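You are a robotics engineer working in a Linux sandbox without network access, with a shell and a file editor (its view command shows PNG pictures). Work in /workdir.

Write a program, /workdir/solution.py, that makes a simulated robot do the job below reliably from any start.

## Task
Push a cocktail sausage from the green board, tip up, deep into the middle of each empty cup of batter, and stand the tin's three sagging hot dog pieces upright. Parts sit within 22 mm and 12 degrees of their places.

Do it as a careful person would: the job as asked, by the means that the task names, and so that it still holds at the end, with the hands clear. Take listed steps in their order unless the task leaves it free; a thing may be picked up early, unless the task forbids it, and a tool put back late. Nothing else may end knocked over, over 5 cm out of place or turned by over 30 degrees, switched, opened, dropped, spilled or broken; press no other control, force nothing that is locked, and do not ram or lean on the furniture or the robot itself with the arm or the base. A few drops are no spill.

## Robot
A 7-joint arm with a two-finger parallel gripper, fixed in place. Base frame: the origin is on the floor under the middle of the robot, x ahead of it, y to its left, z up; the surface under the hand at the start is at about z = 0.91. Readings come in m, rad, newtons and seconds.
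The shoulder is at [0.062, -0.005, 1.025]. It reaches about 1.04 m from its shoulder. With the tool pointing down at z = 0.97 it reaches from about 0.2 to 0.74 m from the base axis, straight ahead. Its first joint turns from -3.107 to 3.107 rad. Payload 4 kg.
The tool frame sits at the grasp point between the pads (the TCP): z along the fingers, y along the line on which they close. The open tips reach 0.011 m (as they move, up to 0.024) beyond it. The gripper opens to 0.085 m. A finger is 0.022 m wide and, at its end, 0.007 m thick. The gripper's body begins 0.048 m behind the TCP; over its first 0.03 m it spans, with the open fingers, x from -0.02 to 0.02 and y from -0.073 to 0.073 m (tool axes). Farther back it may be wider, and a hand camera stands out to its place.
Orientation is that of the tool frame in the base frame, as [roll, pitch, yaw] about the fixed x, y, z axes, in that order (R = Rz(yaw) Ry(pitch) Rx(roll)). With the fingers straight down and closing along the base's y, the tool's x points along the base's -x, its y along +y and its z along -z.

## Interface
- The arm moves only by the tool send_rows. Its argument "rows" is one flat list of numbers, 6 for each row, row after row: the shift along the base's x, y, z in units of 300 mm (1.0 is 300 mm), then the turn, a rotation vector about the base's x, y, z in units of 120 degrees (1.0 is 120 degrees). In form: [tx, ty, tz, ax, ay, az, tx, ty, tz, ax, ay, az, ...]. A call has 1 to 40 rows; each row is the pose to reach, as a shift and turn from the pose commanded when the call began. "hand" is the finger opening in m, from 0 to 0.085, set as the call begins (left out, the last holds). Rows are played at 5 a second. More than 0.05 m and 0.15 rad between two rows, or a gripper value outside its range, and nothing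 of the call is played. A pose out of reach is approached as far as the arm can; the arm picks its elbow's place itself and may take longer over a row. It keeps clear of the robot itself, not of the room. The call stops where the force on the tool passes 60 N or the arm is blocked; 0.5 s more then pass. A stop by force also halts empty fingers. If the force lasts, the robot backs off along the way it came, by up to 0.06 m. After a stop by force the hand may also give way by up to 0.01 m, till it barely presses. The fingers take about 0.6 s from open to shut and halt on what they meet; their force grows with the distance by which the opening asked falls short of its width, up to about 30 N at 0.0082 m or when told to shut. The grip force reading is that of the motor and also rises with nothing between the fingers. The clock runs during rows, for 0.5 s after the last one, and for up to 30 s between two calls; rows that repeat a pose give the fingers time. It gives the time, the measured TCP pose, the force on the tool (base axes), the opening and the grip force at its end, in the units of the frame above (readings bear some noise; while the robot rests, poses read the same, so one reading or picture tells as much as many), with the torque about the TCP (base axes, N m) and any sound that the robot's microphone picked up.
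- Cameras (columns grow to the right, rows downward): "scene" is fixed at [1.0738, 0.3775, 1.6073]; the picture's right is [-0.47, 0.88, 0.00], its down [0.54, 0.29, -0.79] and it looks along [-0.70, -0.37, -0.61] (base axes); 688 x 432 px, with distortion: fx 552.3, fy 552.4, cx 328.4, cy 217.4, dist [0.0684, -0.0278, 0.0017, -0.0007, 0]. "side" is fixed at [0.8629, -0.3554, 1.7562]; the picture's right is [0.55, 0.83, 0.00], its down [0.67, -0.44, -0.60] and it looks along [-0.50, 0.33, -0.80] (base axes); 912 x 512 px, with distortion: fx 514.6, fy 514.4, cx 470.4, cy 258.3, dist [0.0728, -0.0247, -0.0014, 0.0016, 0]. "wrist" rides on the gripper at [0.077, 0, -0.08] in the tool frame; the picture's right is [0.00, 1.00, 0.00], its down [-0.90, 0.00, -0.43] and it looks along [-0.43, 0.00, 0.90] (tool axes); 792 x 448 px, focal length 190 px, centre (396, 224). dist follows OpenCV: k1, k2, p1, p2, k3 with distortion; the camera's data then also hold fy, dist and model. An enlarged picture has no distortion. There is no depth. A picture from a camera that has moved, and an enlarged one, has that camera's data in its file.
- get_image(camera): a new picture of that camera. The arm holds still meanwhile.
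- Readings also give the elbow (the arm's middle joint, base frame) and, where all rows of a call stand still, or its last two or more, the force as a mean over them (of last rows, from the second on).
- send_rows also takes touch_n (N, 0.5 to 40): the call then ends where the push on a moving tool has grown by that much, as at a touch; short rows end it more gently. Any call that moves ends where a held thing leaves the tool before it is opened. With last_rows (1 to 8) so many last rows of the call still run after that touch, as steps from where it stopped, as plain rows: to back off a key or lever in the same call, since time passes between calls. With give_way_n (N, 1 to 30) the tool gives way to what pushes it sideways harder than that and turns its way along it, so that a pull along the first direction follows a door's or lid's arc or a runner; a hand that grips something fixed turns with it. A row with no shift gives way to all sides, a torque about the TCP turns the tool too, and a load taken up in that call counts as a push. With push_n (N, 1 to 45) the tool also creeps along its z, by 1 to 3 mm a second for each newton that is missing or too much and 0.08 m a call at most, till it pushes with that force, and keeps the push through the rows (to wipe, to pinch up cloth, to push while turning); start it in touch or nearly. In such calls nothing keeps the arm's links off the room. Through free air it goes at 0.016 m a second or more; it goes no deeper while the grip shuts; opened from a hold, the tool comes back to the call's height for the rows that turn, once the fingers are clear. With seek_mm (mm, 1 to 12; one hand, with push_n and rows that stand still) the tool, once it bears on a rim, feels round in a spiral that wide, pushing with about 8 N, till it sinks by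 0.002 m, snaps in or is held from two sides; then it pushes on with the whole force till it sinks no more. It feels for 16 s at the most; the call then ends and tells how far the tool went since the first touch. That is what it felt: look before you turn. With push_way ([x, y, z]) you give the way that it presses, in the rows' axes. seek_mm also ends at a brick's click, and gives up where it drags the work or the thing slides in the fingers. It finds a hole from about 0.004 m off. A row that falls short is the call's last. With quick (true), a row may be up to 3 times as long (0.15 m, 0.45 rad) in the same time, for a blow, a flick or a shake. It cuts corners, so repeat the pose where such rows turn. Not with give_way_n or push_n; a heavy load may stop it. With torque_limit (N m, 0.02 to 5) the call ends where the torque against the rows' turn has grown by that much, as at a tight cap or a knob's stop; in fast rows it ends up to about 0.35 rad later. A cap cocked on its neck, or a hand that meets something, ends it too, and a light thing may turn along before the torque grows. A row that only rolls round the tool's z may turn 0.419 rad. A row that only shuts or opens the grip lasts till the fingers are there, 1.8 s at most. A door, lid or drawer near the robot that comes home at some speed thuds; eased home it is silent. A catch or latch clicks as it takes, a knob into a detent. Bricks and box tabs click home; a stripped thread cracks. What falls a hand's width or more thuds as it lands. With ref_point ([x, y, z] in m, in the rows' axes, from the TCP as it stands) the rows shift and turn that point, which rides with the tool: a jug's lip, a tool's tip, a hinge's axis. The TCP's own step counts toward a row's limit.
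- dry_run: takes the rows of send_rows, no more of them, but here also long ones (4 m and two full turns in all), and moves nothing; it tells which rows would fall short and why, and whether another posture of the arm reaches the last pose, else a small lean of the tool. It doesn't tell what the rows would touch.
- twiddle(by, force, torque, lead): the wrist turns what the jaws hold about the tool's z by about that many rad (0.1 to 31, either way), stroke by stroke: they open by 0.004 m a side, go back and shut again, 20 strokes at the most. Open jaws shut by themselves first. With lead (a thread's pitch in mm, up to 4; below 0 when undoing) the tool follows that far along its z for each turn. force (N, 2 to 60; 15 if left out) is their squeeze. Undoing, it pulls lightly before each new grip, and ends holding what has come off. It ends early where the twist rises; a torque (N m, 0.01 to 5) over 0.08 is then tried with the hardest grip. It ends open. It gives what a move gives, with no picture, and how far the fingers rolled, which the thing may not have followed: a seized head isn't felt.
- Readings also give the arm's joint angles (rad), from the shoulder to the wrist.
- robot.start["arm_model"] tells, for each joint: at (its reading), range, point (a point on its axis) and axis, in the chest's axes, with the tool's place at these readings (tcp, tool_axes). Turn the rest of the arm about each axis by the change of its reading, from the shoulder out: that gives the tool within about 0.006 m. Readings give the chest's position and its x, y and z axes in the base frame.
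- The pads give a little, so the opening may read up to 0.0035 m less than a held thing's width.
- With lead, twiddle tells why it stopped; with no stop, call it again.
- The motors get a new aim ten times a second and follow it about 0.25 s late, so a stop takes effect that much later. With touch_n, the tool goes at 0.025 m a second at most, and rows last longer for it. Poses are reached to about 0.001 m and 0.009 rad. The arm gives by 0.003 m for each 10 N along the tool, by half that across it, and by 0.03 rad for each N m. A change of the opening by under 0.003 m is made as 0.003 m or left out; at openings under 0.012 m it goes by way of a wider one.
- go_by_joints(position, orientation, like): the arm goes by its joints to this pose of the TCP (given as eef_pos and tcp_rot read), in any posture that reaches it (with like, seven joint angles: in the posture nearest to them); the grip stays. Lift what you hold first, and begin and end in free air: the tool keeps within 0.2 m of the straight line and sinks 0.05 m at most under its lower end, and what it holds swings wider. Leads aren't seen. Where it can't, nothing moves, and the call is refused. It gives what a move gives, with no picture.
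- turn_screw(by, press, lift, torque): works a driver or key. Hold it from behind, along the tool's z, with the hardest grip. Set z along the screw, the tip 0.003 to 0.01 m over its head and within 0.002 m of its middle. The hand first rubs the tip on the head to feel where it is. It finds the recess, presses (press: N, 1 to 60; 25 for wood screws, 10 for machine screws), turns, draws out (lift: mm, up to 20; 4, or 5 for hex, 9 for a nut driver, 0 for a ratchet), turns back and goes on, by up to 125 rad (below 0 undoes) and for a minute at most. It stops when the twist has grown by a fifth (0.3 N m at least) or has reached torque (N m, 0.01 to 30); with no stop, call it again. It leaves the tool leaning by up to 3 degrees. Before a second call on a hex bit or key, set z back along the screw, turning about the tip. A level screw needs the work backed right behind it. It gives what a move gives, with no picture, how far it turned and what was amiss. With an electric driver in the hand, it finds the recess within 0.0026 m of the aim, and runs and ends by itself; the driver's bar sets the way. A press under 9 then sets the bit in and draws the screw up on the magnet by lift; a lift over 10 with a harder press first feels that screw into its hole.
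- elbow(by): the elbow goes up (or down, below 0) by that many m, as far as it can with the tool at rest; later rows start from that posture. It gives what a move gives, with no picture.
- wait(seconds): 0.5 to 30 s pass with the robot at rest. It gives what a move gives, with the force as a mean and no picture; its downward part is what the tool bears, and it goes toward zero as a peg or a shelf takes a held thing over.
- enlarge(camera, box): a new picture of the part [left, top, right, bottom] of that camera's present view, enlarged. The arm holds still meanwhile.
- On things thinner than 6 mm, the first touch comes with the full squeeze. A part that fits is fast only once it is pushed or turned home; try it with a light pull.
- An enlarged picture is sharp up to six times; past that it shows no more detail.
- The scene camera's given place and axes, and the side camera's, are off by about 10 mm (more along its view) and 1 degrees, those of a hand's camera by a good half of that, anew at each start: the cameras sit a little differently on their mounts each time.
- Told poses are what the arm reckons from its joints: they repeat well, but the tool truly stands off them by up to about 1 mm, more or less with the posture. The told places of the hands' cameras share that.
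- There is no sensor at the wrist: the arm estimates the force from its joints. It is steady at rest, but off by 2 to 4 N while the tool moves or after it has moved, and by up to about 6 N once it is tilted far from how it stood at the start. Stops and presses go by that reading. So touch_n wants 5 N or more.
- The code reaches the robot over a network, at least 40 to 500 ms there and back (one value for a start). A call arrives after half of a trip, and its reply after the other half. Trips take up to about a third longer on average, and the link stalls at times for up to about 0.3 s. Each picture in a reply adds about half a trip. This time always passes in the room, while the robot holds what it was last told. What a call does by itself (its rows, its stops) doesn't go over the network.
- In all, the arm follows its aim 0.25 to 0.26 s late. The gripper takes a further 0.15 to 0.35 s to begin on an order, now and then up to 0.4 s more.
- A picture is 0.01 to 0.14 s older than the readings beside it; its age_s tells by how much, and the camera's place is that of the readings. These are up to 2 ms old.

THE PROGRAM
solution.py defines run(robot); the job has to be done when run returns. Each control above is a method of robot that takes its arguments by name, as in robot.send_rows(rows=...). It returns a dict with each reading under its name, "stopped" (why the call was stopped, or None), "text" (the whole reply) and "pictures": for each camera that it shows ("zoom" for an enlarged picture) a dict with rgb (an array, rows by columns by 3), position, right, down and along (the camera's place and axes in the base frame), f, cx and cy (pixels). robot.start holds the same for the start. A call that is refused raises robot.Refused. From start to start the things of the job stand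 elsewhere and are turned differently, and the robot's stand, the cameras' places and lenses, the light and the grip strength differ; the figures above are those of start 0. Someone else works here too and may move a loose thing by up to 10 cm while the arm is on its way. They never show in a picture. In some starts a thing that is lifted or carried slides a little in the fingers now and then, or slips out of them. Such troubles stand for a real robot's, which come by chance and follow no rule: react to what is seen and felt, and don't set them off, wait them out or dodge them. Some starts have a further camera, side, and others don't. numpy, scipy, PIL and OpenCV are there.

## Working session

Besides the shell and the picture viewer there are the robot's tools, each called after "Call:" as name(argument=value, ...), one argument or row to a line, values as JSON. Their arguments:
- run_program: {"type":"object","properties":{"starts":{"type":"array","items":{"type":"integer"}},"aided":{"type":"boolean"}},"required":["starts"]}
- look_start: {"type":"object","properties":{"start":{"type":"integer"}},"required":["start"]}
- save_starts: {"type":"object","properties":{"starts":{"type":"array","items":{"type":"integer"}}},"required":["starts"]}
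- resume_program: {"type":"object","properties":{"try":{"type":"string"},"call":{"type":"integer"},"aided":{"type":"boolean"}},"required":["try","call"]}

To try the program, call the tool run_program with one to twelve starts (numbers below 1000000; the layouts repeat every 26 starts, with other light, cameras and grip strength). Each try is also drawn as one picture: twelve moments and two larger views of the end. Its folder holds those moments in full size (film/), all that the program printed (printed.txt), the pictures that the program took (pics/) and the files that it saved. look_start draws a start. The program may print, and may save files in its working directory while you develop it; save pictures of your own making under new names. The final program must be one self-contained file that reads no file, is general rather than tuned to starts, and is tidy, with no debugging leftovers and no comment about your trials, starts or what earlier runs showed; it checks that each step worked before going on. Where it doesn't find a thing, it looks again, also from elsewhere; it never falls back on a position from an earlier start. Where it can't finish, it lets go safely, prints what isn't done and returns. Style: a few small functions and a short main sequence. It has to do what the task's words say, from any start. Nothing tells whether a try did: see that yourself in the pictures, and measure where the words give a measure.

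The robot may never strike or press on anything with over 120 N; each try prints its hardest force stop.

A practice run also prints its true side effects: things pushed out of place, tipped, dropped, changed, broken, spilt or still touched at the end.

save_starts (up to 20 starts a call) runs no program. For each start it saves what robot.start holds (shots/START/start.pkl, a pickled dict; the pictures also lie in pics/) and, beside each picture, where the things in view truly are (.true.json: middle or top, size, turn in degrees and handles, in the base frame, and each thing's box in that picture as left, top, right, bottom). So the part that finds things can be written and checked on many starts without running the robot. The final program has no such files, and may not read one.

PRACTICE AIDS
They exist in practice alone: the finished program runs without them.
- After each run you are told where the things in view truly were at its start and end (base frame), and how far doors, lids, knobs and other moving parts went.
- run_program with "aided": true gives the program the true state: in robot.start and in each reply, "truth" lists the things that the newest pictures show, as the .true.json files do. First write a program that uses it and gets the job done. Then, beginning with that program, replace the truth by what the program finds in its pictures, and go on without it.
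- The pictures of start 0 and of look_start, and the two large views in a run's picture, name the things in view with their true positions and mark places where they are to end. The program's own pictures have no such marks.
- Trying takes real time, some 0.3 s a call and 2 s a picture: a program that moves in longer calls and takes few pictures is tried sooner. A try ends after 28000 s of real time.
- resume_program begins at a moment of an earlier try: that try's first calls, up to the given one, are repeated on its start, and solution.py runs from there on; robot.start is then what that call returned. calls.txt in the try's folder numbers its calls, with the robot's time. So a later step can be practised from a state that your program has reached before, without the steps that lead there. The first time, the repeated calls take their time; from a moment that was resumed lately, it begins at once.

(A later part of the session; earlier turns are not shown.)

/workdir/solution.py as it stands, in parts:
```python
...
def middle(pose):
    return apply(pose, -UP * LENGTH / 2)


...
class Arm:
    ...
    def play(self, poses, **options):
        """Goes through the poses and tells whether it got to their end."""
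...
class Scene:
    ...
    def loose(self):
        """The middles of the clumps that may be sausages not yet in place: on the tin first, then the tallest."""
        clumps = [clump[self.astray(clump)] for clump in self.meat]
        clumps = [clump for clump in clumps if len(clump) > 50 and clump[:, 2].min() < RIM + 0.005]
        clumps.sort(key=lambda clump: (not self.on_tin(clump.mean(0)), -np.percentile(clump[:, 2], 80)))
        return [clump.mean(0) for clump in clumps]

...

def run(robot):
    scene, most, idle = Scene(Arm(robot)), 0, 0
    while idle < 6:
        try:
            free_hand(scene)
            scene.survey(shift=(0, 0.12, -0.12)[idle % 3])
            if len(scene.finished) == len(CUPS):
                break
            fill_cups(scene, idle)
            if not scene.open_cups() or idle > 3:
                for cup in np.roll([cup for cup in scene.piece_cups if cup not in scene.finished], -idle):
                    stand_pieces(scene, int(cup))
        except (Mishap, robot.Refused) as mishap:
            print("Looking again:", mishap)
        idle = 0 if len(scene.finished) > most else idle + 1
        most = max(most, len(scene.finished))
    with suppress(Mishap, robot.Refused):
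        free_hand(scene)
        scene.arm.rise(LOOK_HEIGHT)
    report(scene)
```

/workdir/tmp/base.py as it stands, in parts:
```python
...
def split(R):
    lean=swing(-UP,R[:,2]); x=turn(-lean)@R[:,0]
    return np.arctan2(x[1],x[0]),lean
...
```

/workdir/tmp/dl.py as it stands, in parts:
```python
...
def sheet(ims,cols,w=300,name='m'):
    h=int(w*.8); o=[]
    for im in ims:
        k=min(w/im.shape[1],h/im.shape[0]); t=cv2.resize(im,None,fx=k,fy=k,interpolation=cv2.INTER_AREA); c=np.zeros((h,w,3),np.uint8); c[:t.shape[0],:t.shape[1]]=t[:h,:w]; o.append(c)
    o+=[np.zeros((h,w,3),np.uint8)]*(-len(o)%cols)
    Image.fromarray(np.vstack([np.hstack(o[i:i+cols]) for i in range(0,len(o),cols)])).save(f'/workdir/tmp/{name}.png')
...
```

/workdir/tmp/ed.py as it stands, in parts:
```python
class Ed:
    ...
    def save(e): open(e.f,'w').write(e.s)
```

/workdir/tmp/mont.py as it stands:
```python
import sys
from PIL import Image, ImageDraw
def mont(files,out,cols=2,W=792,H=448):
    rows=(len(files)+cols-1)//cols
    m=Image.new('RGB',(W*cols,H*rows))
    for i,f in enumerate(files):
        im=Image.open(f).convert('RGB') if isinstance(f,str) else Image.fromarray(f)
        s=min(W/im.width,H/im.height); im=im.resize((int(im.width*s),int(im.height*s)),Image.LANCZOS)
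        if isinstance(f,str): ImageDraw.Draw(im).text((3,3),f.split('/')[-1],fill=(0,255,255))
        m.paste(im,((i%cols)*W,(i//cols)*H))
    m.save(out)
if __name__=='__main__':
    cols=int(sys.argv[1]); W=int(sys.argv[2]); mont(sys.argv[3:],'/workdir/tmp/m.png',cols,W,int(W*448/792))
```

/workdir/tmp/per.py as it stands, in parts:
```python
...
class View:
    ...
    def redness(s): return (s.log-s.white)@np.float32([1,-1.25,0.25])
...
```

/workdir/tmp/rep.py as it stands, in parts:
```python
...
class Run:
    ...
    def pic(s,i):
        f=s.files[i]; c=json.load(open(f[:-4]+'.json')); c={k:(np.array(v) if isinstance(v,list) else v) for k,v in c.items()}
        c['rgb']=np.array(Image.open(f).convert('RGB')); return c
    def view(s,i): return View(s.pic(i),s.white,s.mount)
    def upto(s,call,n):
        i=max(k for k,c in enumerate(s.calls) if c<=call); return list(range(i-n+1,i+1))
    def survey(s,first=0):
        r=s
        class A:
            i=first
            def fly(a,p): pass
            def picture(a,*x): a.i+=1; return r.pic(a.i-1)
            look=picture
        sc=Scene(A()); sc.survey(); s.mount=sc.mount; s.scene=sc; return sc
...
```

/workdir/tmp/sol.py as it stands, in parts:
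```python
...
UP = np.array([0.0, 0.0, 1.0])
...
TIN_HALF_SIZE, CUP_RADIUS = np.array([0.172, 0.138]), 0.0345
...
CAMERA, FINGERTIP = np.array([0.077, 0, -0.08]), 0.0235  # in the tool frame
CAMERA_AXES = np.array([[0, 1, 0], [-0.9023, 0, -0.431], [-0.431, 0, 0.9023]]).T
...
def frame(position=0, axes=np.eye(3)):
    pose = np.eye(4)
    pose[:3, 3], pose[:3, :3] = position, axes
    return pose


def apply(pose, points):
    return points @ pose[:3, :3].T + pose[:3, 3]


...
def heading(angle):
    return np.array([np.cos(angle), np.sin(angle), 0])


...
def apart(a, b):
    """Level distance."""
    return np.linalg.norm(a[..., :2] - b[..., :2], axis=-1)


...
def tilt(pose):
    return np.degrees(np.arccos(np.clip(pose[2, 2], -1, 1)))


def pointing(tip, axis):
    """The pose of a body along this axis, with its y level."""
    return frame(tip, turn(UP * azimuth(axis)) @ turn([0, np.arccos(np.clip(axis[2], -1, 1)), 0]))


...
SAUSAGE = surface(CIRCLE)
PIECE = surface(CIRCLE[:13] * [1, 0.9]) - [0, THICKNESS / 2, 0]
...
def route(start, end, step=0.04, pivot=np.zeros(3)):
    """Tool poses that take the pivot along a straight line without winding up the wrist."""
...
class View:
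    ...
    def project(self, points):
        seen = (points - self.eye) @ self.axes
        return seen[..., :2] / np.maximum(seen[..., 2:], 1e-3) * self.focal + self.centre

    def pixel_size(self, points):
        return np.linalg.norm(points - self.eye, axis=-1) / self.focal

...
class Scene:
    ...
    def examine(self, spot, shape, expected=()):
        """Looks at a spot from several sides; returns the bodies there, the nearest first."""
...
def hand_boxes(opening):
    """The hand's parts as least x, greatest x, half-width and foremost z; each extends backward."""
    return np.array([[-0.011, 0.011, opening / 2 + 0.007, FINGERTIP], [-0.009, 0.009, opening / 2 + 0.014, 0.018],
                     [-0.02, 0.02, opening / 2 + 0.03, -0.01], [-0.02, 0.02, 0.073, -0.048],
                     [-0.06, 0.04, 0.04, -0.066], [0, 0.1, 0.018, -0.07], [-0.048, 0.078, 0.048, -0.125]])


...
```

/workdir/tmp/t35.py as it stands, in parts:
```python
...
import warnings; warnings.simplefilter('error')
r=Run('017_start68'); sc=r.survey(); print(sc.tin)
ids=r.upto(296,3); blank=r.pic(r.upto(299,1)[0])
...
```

```bash
cd /workdir; cd tmp; head -c 600 ../runs/019_start10416/calls.txt; echo; for d in ../runs/019_*; do echo -n "$(basename $d): "; grep -ci "left the tool" $d/calls.txt; done | tr '\n' ' '; cat > t40.py <<'E'
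from rep import *
from dl import sheet
from multiprocessing import Pool
def f(d):
    r=Run(d); sc=r.survey(); z=[i for i,k in enumerate(r.kind) if k=='enlarge']
    V={i:r.view(i) for i in z[4:-4]}
    def target(v):
        h,w=v.redness.shape; ray=v.axes@np.r_[(np.array([w,h])/2-v.centre)/v.focal,1]; return v.eye+ray*(0.945-v.eye[2])/ray[2]
    T={i:target(v) for i,v in V.items()}; ts=[];tp=[];ims=[]
    for k,c in enumerate(sc.cups):
        shape=PIECE if k in sc.piece_cups else SAUSAGE
        ids=[i for i in T if apart(T[i],c)<.035][-(5 if shape is PIECE else 3):]; it=iter(ids); sc.arm.look=lambda *a: r.pic(next(it))
        B=[b for b in sc.examine(c,shape,[] if shape is PIECE else [frame([*c[:2],.959])]) if apart(apply(b.pose,-UP*.04),c)<CUP_RADIUS]
        if shape is PIECE: tp.append(sorted(round(tilt(b.pose)) for b in B))
        else: ts.append(tilt(B[0].pose))
        v=V[ids[0]]; p=v.project(c+UP*.004); n=int(.028/v.pixel_size(c)); ims.append(cv2.resize(cv2.getRectSubPix(v.picture['rgb'],(2*n,2*n),(float(p[0]),float(p[1]))),(130,130),interpolation=cv2.INTER_AREA))
    im=np.hstack([ims[k] for k in (0,1,2,3,4,5,6,9,10,7,8,11)]); cv2.putText(im,d.split('start')[1],(3,16),0,.55,(0,0,255),2)
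    print(d.split('start')[1],'sausage tilt max %.1f'%max(ts),'pieces',tp,flush=True); return im
o=Pool(2).map(f,sorted(glob.glob('/workdir/runs/019*'),key=lambda d:int(d.split('start')[1])))
Image.fromarray(np.vstack(o)).save('m.png')
E
OMP_NUM_THREADS=1 timeout 570 python3 t40.py 2>&1 | tail -20
```

```text
1 7.2 s go_by_joints
2 8.3 s send_rows
3 8.4 s get_image
4 10.6 s go_by_joints
5 11.8 s send_rows
6 11.8 s get_image
7 13.9 s go_by_joints
8 15.1 s send_rows
9 15.1 s get_image
10 17.2 s go_by_joints
11 18.4 s send_rows
12 18.4 s get_image
13 20.5 s go_by_joints
14 21.7 s send_rows
15 21.8 s get_image
16 23.8 s go_by_joints
17 25.0 s send_rows
18 25.1 s get_image
19 27.1 s go_by_joints
20 28.3 s send_rows
21 28.4 s get_image
22 30.4 s go_by_joints
23 31.6 s send_rows
24 31.7 s get_image
25 37.4 s go_by_joints
26 38.5 s send_rows
27 38.6 s enlarge
28 43.8 s go_by_joints
29 44.9 s send_rows
30 4
019_start10416: 0 019_start1044: 0 019_start11701: 0 019_start12748: 0 019_start2008: 0 019_start3207: 0 019_start4175: 0 019_start5218: 0 019_start6520: 0 019_start7305: 0 019_start8331: 0 019_start9370: 0 1044 sausage tilt max 2.8 pieces [[6, 7], [1, 11], [2, 5]]
3207 sausage tilt max 4.9 pieces [[1, 7], [2, 11], [4, 5]]
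2008 sausage tilt max 3.9 pieces [[4, 7], [2, 10], [4, 4]]
4175 sausage tilt max 3.4 pieces [[1, 6], [1, 10], [4, 6]]
5218 sausage tilt max 3.6 pieces [[1, 6], [1, 11], [4, 4]]
7305 sausage tilt max 4.9 pieces [[4, 7], [2, 11], [4, 4]]
6520 sausage tilt max 2.1 pieces [[3, 6], [1, 10], [3, 4]]
8331 sausage tilt max 6.4 pieces [[3, 6], [1, 10], [2, 4]]
11701 sausage tilt max 2.7 pieces [[5], [2, 10], [4, 4]]
9370 sausage tilt max 3.9 pieces [[1, 6], [2, 10], [4, 5]]
12748 sausage tilt max 3.5 pieces [[4], [1, 9], [3, 4]]
10416 sausage tilt max 3.2 pieces [[4], [2, 10], [2, 3]]
```

View /workdir/tmp/m.png

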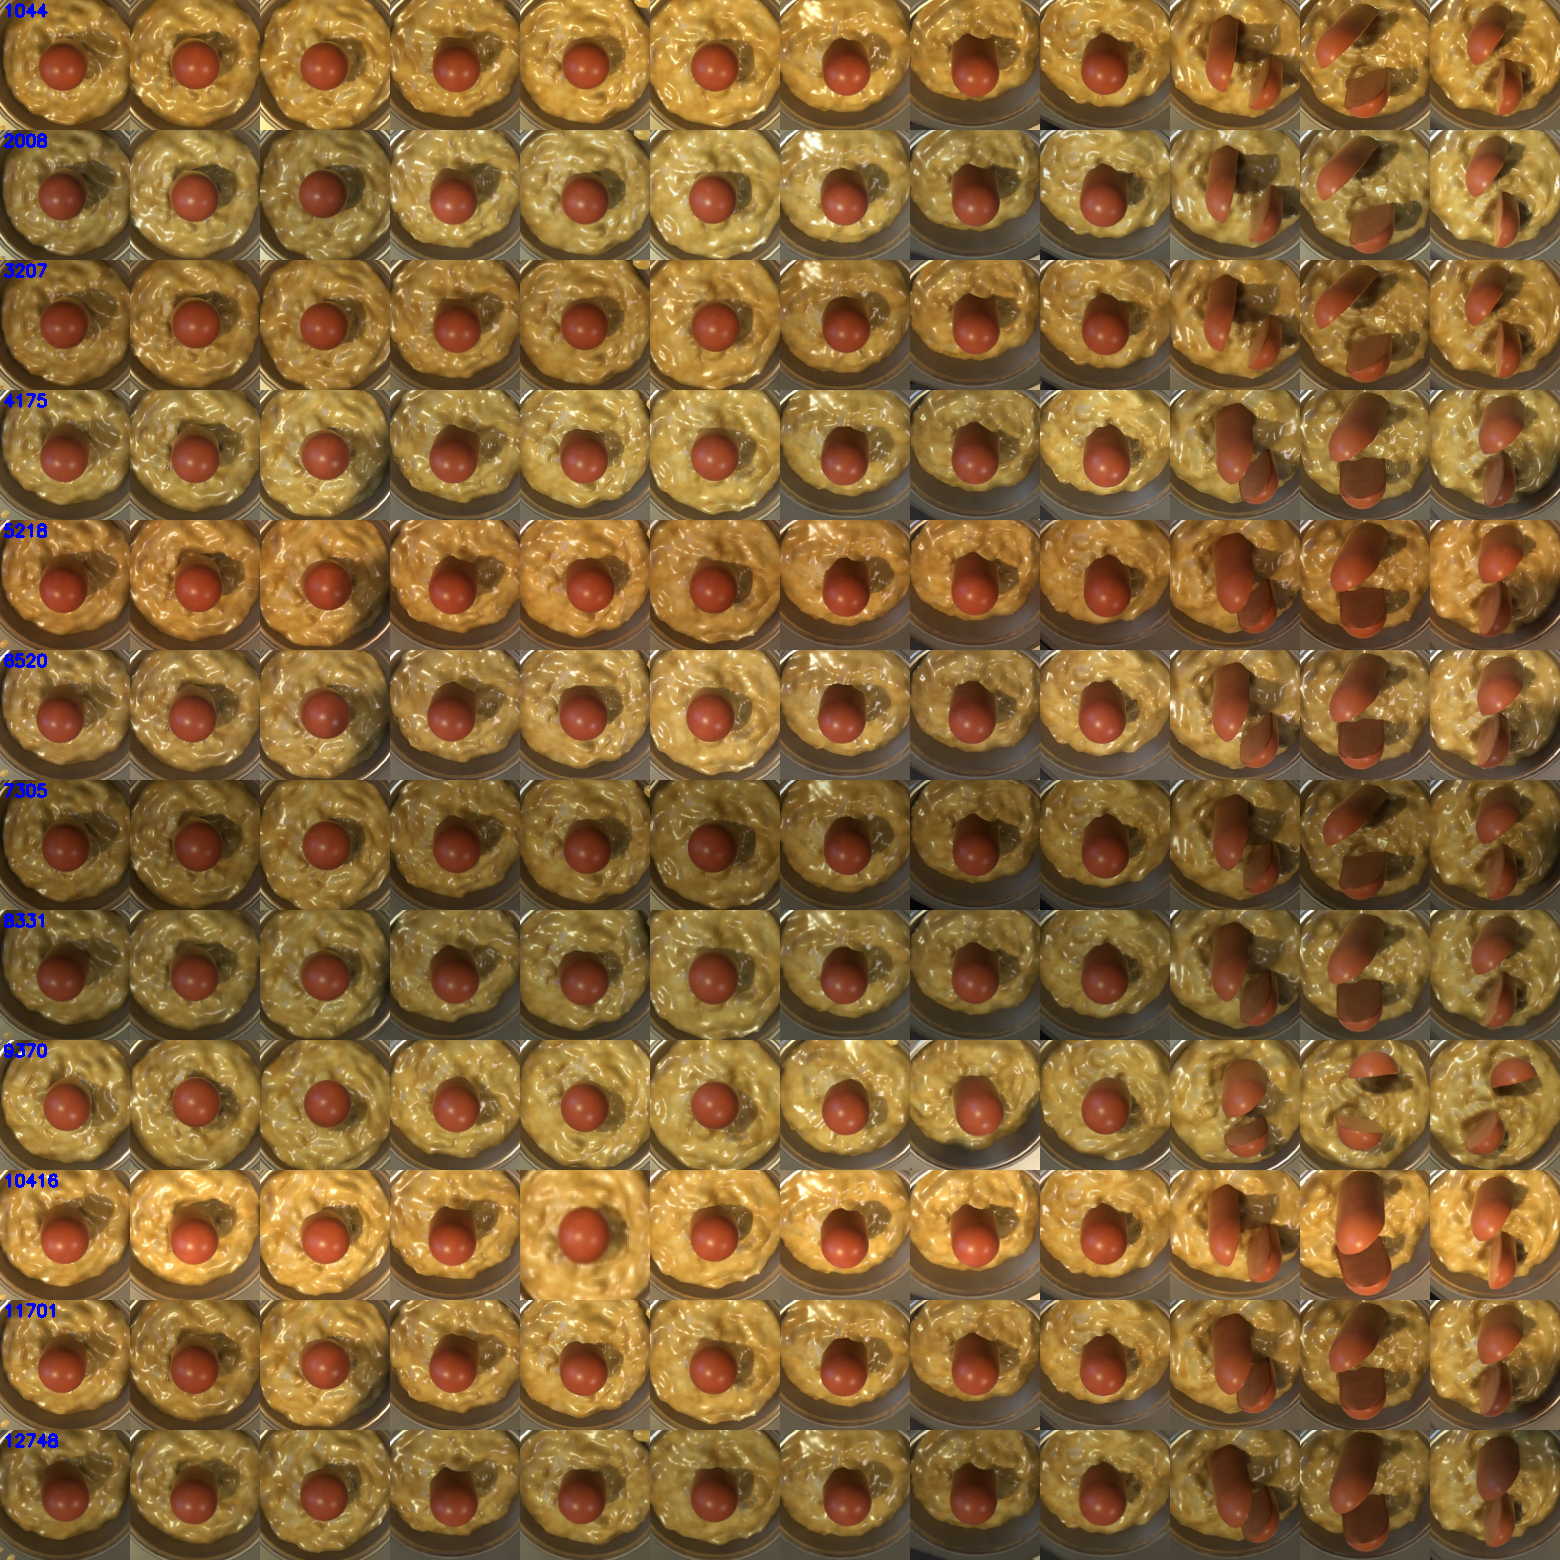

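```bash
cd /workdir/tmp && cat > t41.py <<'E'
from rep import *
from dl import sheet
for d in sorted(glob.glob('/workdir/runs/019*'),key=lambda d:int(d.split('start')[1])):
    r=Run(d); k=''.join('g' if x=='get_image' else 'e' for x in r.kind); n=k.count('g'*8)
    print(d.split('start')[1],'surveys',n,'sausages brought to tin',k.count('g')-8*n,'zooms',k.count('e')-4*n,end=' | ')
r=Run('019_start10416'); k=''.join('g' if x=='get_image' else 'e' for x in r.kind); i=k.index('g'*8,8); sc=r.survey()
it=iter(range(i-4,i-1)); sc.arm.look=lambda *a: r.pic(next(it)); print('\nbefore',[middle(b.pose) for b in sc.examine(np.array([.616,.238,.92]),SAUSAGE)])
sc=r.survey(i); print('after',sc.loose()); sheet([r.pic(j)['rgb'] for j in (i-3,i-1,i+12)],3,400)
E
OMP_NUM_THREADS=1 python3 t41.py; cd ..; md5sum solution.py runs/019_start1044/solution.py
```

```text
1044 surveys 2 sausages brought to tin 9 zooms 96 | 2008 surveys 2 sausages brought to tin 9 zooms 96 | 3207 surveys 2 sausages brought to tin 9 zooms 96 | 4175 surveys 2 sausages brought to tin 9 zooms 96 | 5218 surveys 2 sausages brought to tin 9 zooms 96 | 6520 surveys 2 sausages brought to tin 9 zooms 96 | 7305 surveys 2 sausages brought to tin 9 zooms 96 | 8331 surveys 2 sausages brought to tin 9 zooms 96 | 9370 surveys 2 sausages brought to tin 9 zooms 104 | 10416 surveys 3 sausages brought to tin 9 zooms 104 | 11701 surveys 2 sausages brought to tin 9 zooms 96 | 12748 surveys 2 sausages brought to tin 9 zooms 96 | 
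before [array([0.62, 0.24, 0.92])]
after [array([0.69, 0.21, 0.92])]
f254ada221ea461306c0f2aa6713e25b  solution.py
f254ada221ea461306c0f2aa6713e25b  runs/019_start1044/solution.py
```

View /workdir/tmp/m.png

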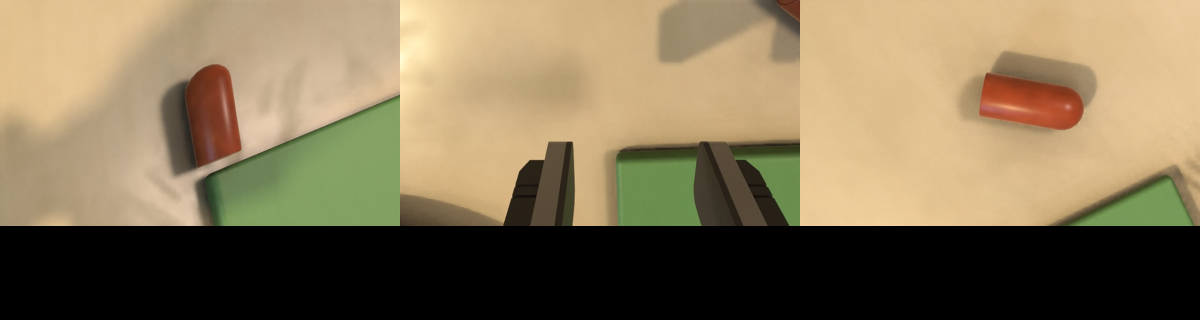

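```bash
cd /workdir/tmp && for d in ../runs/01[2356]_start16; do echo $d; grep -n -A5 "examine \[ *61[0-9.]* *23" $d/trace.txt | cut -c1-200 | head -8; done; cat > t42.py <<'E'
from rep import *
class R: start=dict(eef_pos=[.4,0,1.2],tcp_rot=[np.pi,0,0])
def tool(p):
    A=np.array([p[k] for k in('right','down','along')]).T@CAMERA_AXES.T; return frame(p['position']-A@CAMERA,A)
for name in ('017_start68','019_start10416'):
    r=Run(name); k=''.join('g' if x=='get_image' else 'e' for x in r.kind); i=k.index('g'*8,8)
    if name.endswith('68'): i=r.upto(299,1)[0]+1
    a,b=tool(r.pic(i-2)),tool(r.pic(i-1)); via=frame(UP*max(.01,1.04-b[2,3]))@b
    S=apply(pointing(np.array([.6332,.2548,.92]),heading(.77)),SAUSAGE)
    def gap(pose):
        x0,x1,half,front=hand_boxes(.036).T[...,None]; x,y,z=apply(np.linalg.inv(pose),S).T
        return np.sqrt(sum(np.maximum(p,0)**2 for p in [np.maximum(x0-x,x-x1),abs(y)-half,z-front]).min(0)).min()
    print(name,'last look TCP',a[:3,3],'-> near',b[:3,3],'least gap hand-sausage on the way: %.0f mm'%(1000*min(map(gap,route(a,via,.005)+route(via,b,.005)))))
    c=r.calls[i-2]; print('   ',[l.strip() for l in open(r.d+'/calls.txt')][c-1:c+4])
E
python3 t42.py
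```

```text
../runs/012_start16
../runs/013_start16
../runs/015_start16
../runs/016_start16
161:721 [366] examine [613.5 235.5 920.7] cpu 0.3 errs [0.26, 0.26, 0.65, 0.65, 1.07, 1.1]
162-      tip [632.  253.3 920. ] mid [615.1 237.8 920. ] tilt 90.0 dir 43 xyaw 43
163-      truth cocktai [0.616, 0.238, 0.92] tilt 90 yaw -47.0 [0.908, 0.932]
164-   plan cost 12.42 w 20 gcost 4.93 pitch 90 tip in tool [20. -0. 16.] q [ 1.  -0.   1.3  0.3] [ 1.3 -0.   1.2  1.3] to tip [593.  158.3 929. ] mid [593.  135.3 929. ] tilt 90.0 dir 90 xyaw 90 cpu 
165-   [369] shows True [-2.3 -0.9  0.9]
166-   [370] feel 0.0 err [-0.2  0.   0. ] F [-0.3, 0.6, 0.1] w 0.0364 0.1 dq [-0.   0.  -0.1 -0.   0.1  0.  -0. ]
017_start68 last look TCP [0.53 0.02 1.12] -> near [0.62 0.24 0.99] least gap hand-sausage on the way: 32 mm
    ['296 491.7 s enlarge', '297 497.0 s send_rows', '298 498.4 s send_rows', '299 498.4 s enlarge', '300 500.2 s send_rows']
019_start10416 last look TCP [0.53 0.01 1.12] -> near [0.62 0.24 0.99] least gap hand-sausage on the way: 33 mm
    ['299 501.3 s enlarge', '300 506.4 s send_rows', '301 507.7 s send_rows', '302 507.8 s enlarge', '303 509.6 s send_rows']grep: ../runs/013_start16/trace.txt: No such file or directory
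```

```bash
cd /workdir && cp solution.py tmp/final.py && cd tmp && python3 - <<'E'
from rep import *
r=Run('019_start10416'); k=''.join('g' if x=='get_image' else 'e' for x in r.kind); i=k.index('g'*8,8); p=r.pic(i-1)
A=np.array([p[k] for k in('right','down','along')]).T@CAMERA_AXES.T; b=frame(p['position']-A@CAMERA,Rotation.from_matrix(A).as_matrix())
open('/workdir/solution.py','w').write(open('final.py').read()+f'''

def run(robot):
    arm = Arm(robot); near = np.array({b.tolist()}); via = frame(UP * 0.05) @ near
    for pose in [arm.aim] + route(arm.aim, via) + route(via, near, 0.02):
        arm.play([pose] * 2, hand=0.036)
        r = robot.get_image(camera="wrist")
        print(np.round(r["eef_pos"], 3).tolist(), r["contact_force"], [t["centre"] for t in r["truth"] if "sausage" in t["name"] and t["centre"][0] > 0.5])
''')
E
```

```text
(no output)
```

Call:
resume_program(
  try="019_start10416",
  call=299,
  aided=true,
)

```text
start 10416: the program crashed; ended at 502 s after 2 calls; force stops 0; side effects: none; picture: runs/020_start10416/film.png
truly, at the start (base frame, m): cocktail sausage middle [0.467, 0.013, 0.942], turned 22.0 degrees; cocktail sausage middle [0.486, -0.069, 0.933], turned -155.0 degrees; cocktail sausage middle [0.616, 0.238, 0.92], turned -47.0 degrees; cocktail sausage middle [0.502, 0.113, 0.942], turned -50.0 degrees; cocktail sausage middle [0.592, 0.149, 0.942], turned -62.0 degrees; cocktail sausage middle [0.546, 0.434, 0.933], turned -127.0 degrees; cocktail sausage middle [0.443, -0.041, 0.933], turned -57.0 degrees; cocktail sausage middle [0.741, 0.319, 0.933], turned 108.0 degrees; cocktail sausage middle [0.554, 0.128, 0.942], turned 156.0 degrees; hot dog piece middle [0.063, 0.383, 0.94], turned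 -107.0 degrees; hot dog piece middle [0.116, 0.437, 0.944], turned -173.0 degrees; hot dog piece middle [0.199, 0.373, 0.942], turned -141.0 degrees; hot dog piece middle [0.324, 0.202, 0.92], turned -119.0 degrees; hot dog piece middle [0.347, 0.212, 0.921], turned 61.0 degrees; hot dog piece middle [0.361, 0.232, 0.921], turned 62.0 degrees; hot dog piece middle [0.357, 0.22, 0.921], turned 62.0 degrees
truly, at the end (base frame, m): cocktail sausage middle [0.18, 0.516, 0.937], turned 37.0 degrees; cocktail sausage middle [0.242, 0.454, 0.936], turned -95.0 degrees; cocktail sausage middle [0.616, 0.238, 0.92], turned -47.0 degrees; cocktail sausage middle [0.301, 0.513, 0.937], turned 54.0 degrees; cocktail sausage middle [0.123, 0.335, 0.936], turned 43.0 degrees; cocktail sausage middle [0.302, 0.392, 0.937], turned -97.0 degrees; cocktail sausage middle [0.362, 0.452, 0.936], turned -12.0 degrees; cocktail sausage middle [0.185, 0.274, 0.936], turned 47.0 degrees; cocktail sausage middle [0.24, 0.574, 0.937], turned -110.0 degrees; hot dog piece middle [0.063, 0.383, 0.94], turned -107.0 degrees; hot dog piece middle [0.116, 0.437, 0.944], turned -173.0 degrees; hot dog piece middle [0.199, 0.373, 0.942], turned -141.0 degrees; prep board middle [0.544, 0.086, 0.914], turned 45.0 degrees; fork middle [0.64, 0.039, 0.921], turned 53.0 degrees; hot dog piece middle [0.4, 0.183, 0.921], turned -119.0 degrees; hot dog piece middle [0.411, 0.191, 0.921], turned -119.0 degrees
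truly, parts that move: dial turns from 0 (shut) to 355 (open) degrees: 0 at the start, 0 to 0 on the way, 0 at the end
Traceback (most recent call last):
  File "solution.py", line 946, in run
    print(np.round(r["eef_pos"], 3).tolist(), r["contact_force"], [t["centre"] for t in r["truth"] if "sausage" in t["name"] and t["centre"][0] > 0.5])
                   ~^^^^^^^^^^^
KeyError: 'eef_pos'
```

```bash
cd /workdir && sed -i 's/np.round(r\["eef_pos"\], 3).tolist(), r\["contact_force"\]/np.round(arm.reply["eef_pos"], 3).tolist(), arm.reply["contact_force"]/' solution.py && tail -3 solution.py
```

```text
        arm.play([pose] * 2, hand=0.036)
        r = robot.get_image(camera="wrist")
        print(np.round(arm.reply["eef_pos"], 3).tolist(), arm.reply["contact_force"], [t["centre"] for t in r["truth"] if "sausage" in t["name"] and t["centre"][0] > 0.5])
```

Call:
resume_program(
  try="019_start10416",
  call=299,
  aided=true,
)

```text
start 10416: the program ran to its end; ended at 512 s after 22 calls; force stops 0; side effects: none; picture: runs/021_start10416/film.png
truly, at the start (base frame, m): cocktail sausage middle [0.467, 0.013, 0.942], turned 22.0 degrees; cocktail sausage middle [0.486, -0.069, 0.933], turned -155.0 degrees; cocktail sausage middle [0.616, 0.238, 0.92], turned -47.0 degrees; cocktail sausage middle [0.502, 0.113, 0.942], turned -50.0 degrees; cocktail sausage middle [0.592, 0.149, 0.942], turned -62.0 degrees; cocktail sausage middle [0.546, 0.434, 0.933], turned -127.0 degrees; cocktail sausage middle [0.443, -0.041, 0.933], turned -57.0 degrees; cocktail sausage middle [0.741, 0.319, 0.933], turned 108.0 degrees; cocktail sausage middle [0.554, 0.128, 0.942], turned 156.0 degrees; hot dog piece middle [0.063, 0.383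, 0.94], turned -107.0 degrees; hot dog piece middle [0.116, 0.437, 0.944], turned -173.0 degrees; hot dog piece middle [0.199, 0.373, 0.942], turned -141.0 degrees; hot dog piece middle [0.324, 0.202, 0.92], turned -119.0 degrees; hot dog piece middle [0.347, 0.212, 0.921], turned 61.0 degrees; hot dog piece middle [0.361, 0.232, 0.921], turned 62.0 degrees; hot dog piece middle [0.357, 0.22, 0.921], turned 62.0 degrees
truly, at the end (base frame, m): cocktail sausage middle [0.18, 0.516, 0.937], turned 37.0 degrees; cocktail sausage middle [0.242, 0.454, 0.936], turned -95.0 degrees; cocktail sausage middle [0.693, 0.205, 0.92], turned -172.0 degrees; cocktail sausage middle [0.301, 0.513, 0.937], turned 54.0 degrees; cocktail sausage middle [0.123, 0.335, 0.936], turned 43.0 degrees; cocktail sausage middle [0.302, 0.392, 0.937], turned -97.0 degrees; cocktail sausage middle [0.362, 0.452, 0.936], turned -12.0 degrees; cocktail sausage middle [0.185, 0.274, 0.936], turned 47.0 degrees; cocktail sausage middle [0.24, 0.574, 0.937], turned -110.0 degrees; hot dog piece middle [0.063, 0.383, 0.94], turned -107.0 degrees; hot dog piece middle [0.116, 0.437, 0.944], turned -173.0 degrees; hot dog piece middle [0.199, 0.373, 0.942], turned -141.0 degrees; hot dog piece middle [0.461, 0.282, 0.925], turned -111.0 degrees; hot dog piece middle [0.454, 0.267, 0.921], turned -119.0 degrees; prep board middle [0.544, 0.086, 0.914], turned 45.0 degrees; hot dog piece middle [0.441, 0.259, 0.921], turned -119.0 degrees
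[0.535, 0.015, 1.12] [0.8, 1.0, -0.3] [[0.616, 0.238, 0.92]]
[0.547, 0.047, 1.108] [-0.5, 0.2, -0.2] [[0.616, 0.238, 0.92]]
[0.558, 0.08, 1.096] [-0.4, 0.3, -0.8] [[0.616, 0.238, 0.92]]
[0.569, 0.111, 1.083] [-0.3, -0.6, -0.2] [[0.616, 0.238, 0.92]]
[0.581, 0.144, 1.071] [-0.8, 0.0, -0.9] [[0.616, 0.238, 0.92]]
[0.594, 0.175, 1.059] [-0.5, -0.3, 0.0] [[0.616, 0.238, 0.92]]
[0.605, 0.208, 1.047] [-0.1, -0.9, -0.8] [[0.616, 0.238, 0.92]]
[0.617, 0.24, 1.035] [-1.1, -0.7, 1.2] [[0.616, 0.238, 0.92]]
[0.617, 0.239, 1.018] [-0.7, 0.2, 0.2] [[0.616, 0.238, 0.92]]
[0.617, 0.24, 1.002] [-0.1, -0.5, 0.1] [[0.616, 0.238, 0.92]]
[0.617, 0.24, 0.985] [-1.2, -0.1, 0.8] [[0.693, 0.205, 0.92]]
```

```bash
cd /workdir && cp tmp/final.py solution.py && cmp solution.py runs/019_start1044/solution.py && echo "identical to the tested file" && md5sum solution.py && tail -22 solution.py
```

```text
identical to the tested file
f254ada221ea461306c0f2aa6713e25b  solution.py


def run(robot):
    scene, most, idle = Scene(Arm(robot)), 0, 0
    while idle < 6:
        try:
            free_hand(scene)
            scene.survey(shift=(0, 0.12, -0.12)[idle % 3])
            if len(scene.finished) == len(CUPS):
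                break
            fill_cups(scene, idle)
            if not scene.open_cups() or idle > 3:
                for cup in np.roll([cup for cup in scene.piece_cups if cup not in scene.finished], -idle):
                    stand_pieces(scene, int(cup))
        except (Mishap, robot.Refused) as mishap:
            print("Looking again:", mishap)
        idle = 0 if len(scene.finished) > most else idle + 1
        most = max(most, len(scene.finished))
    with suppress(Mishap, robot.Refused):
        free_hand(scene)
        scene.arm.rise(LOOK_HEIGHT)
    report(scene)
```

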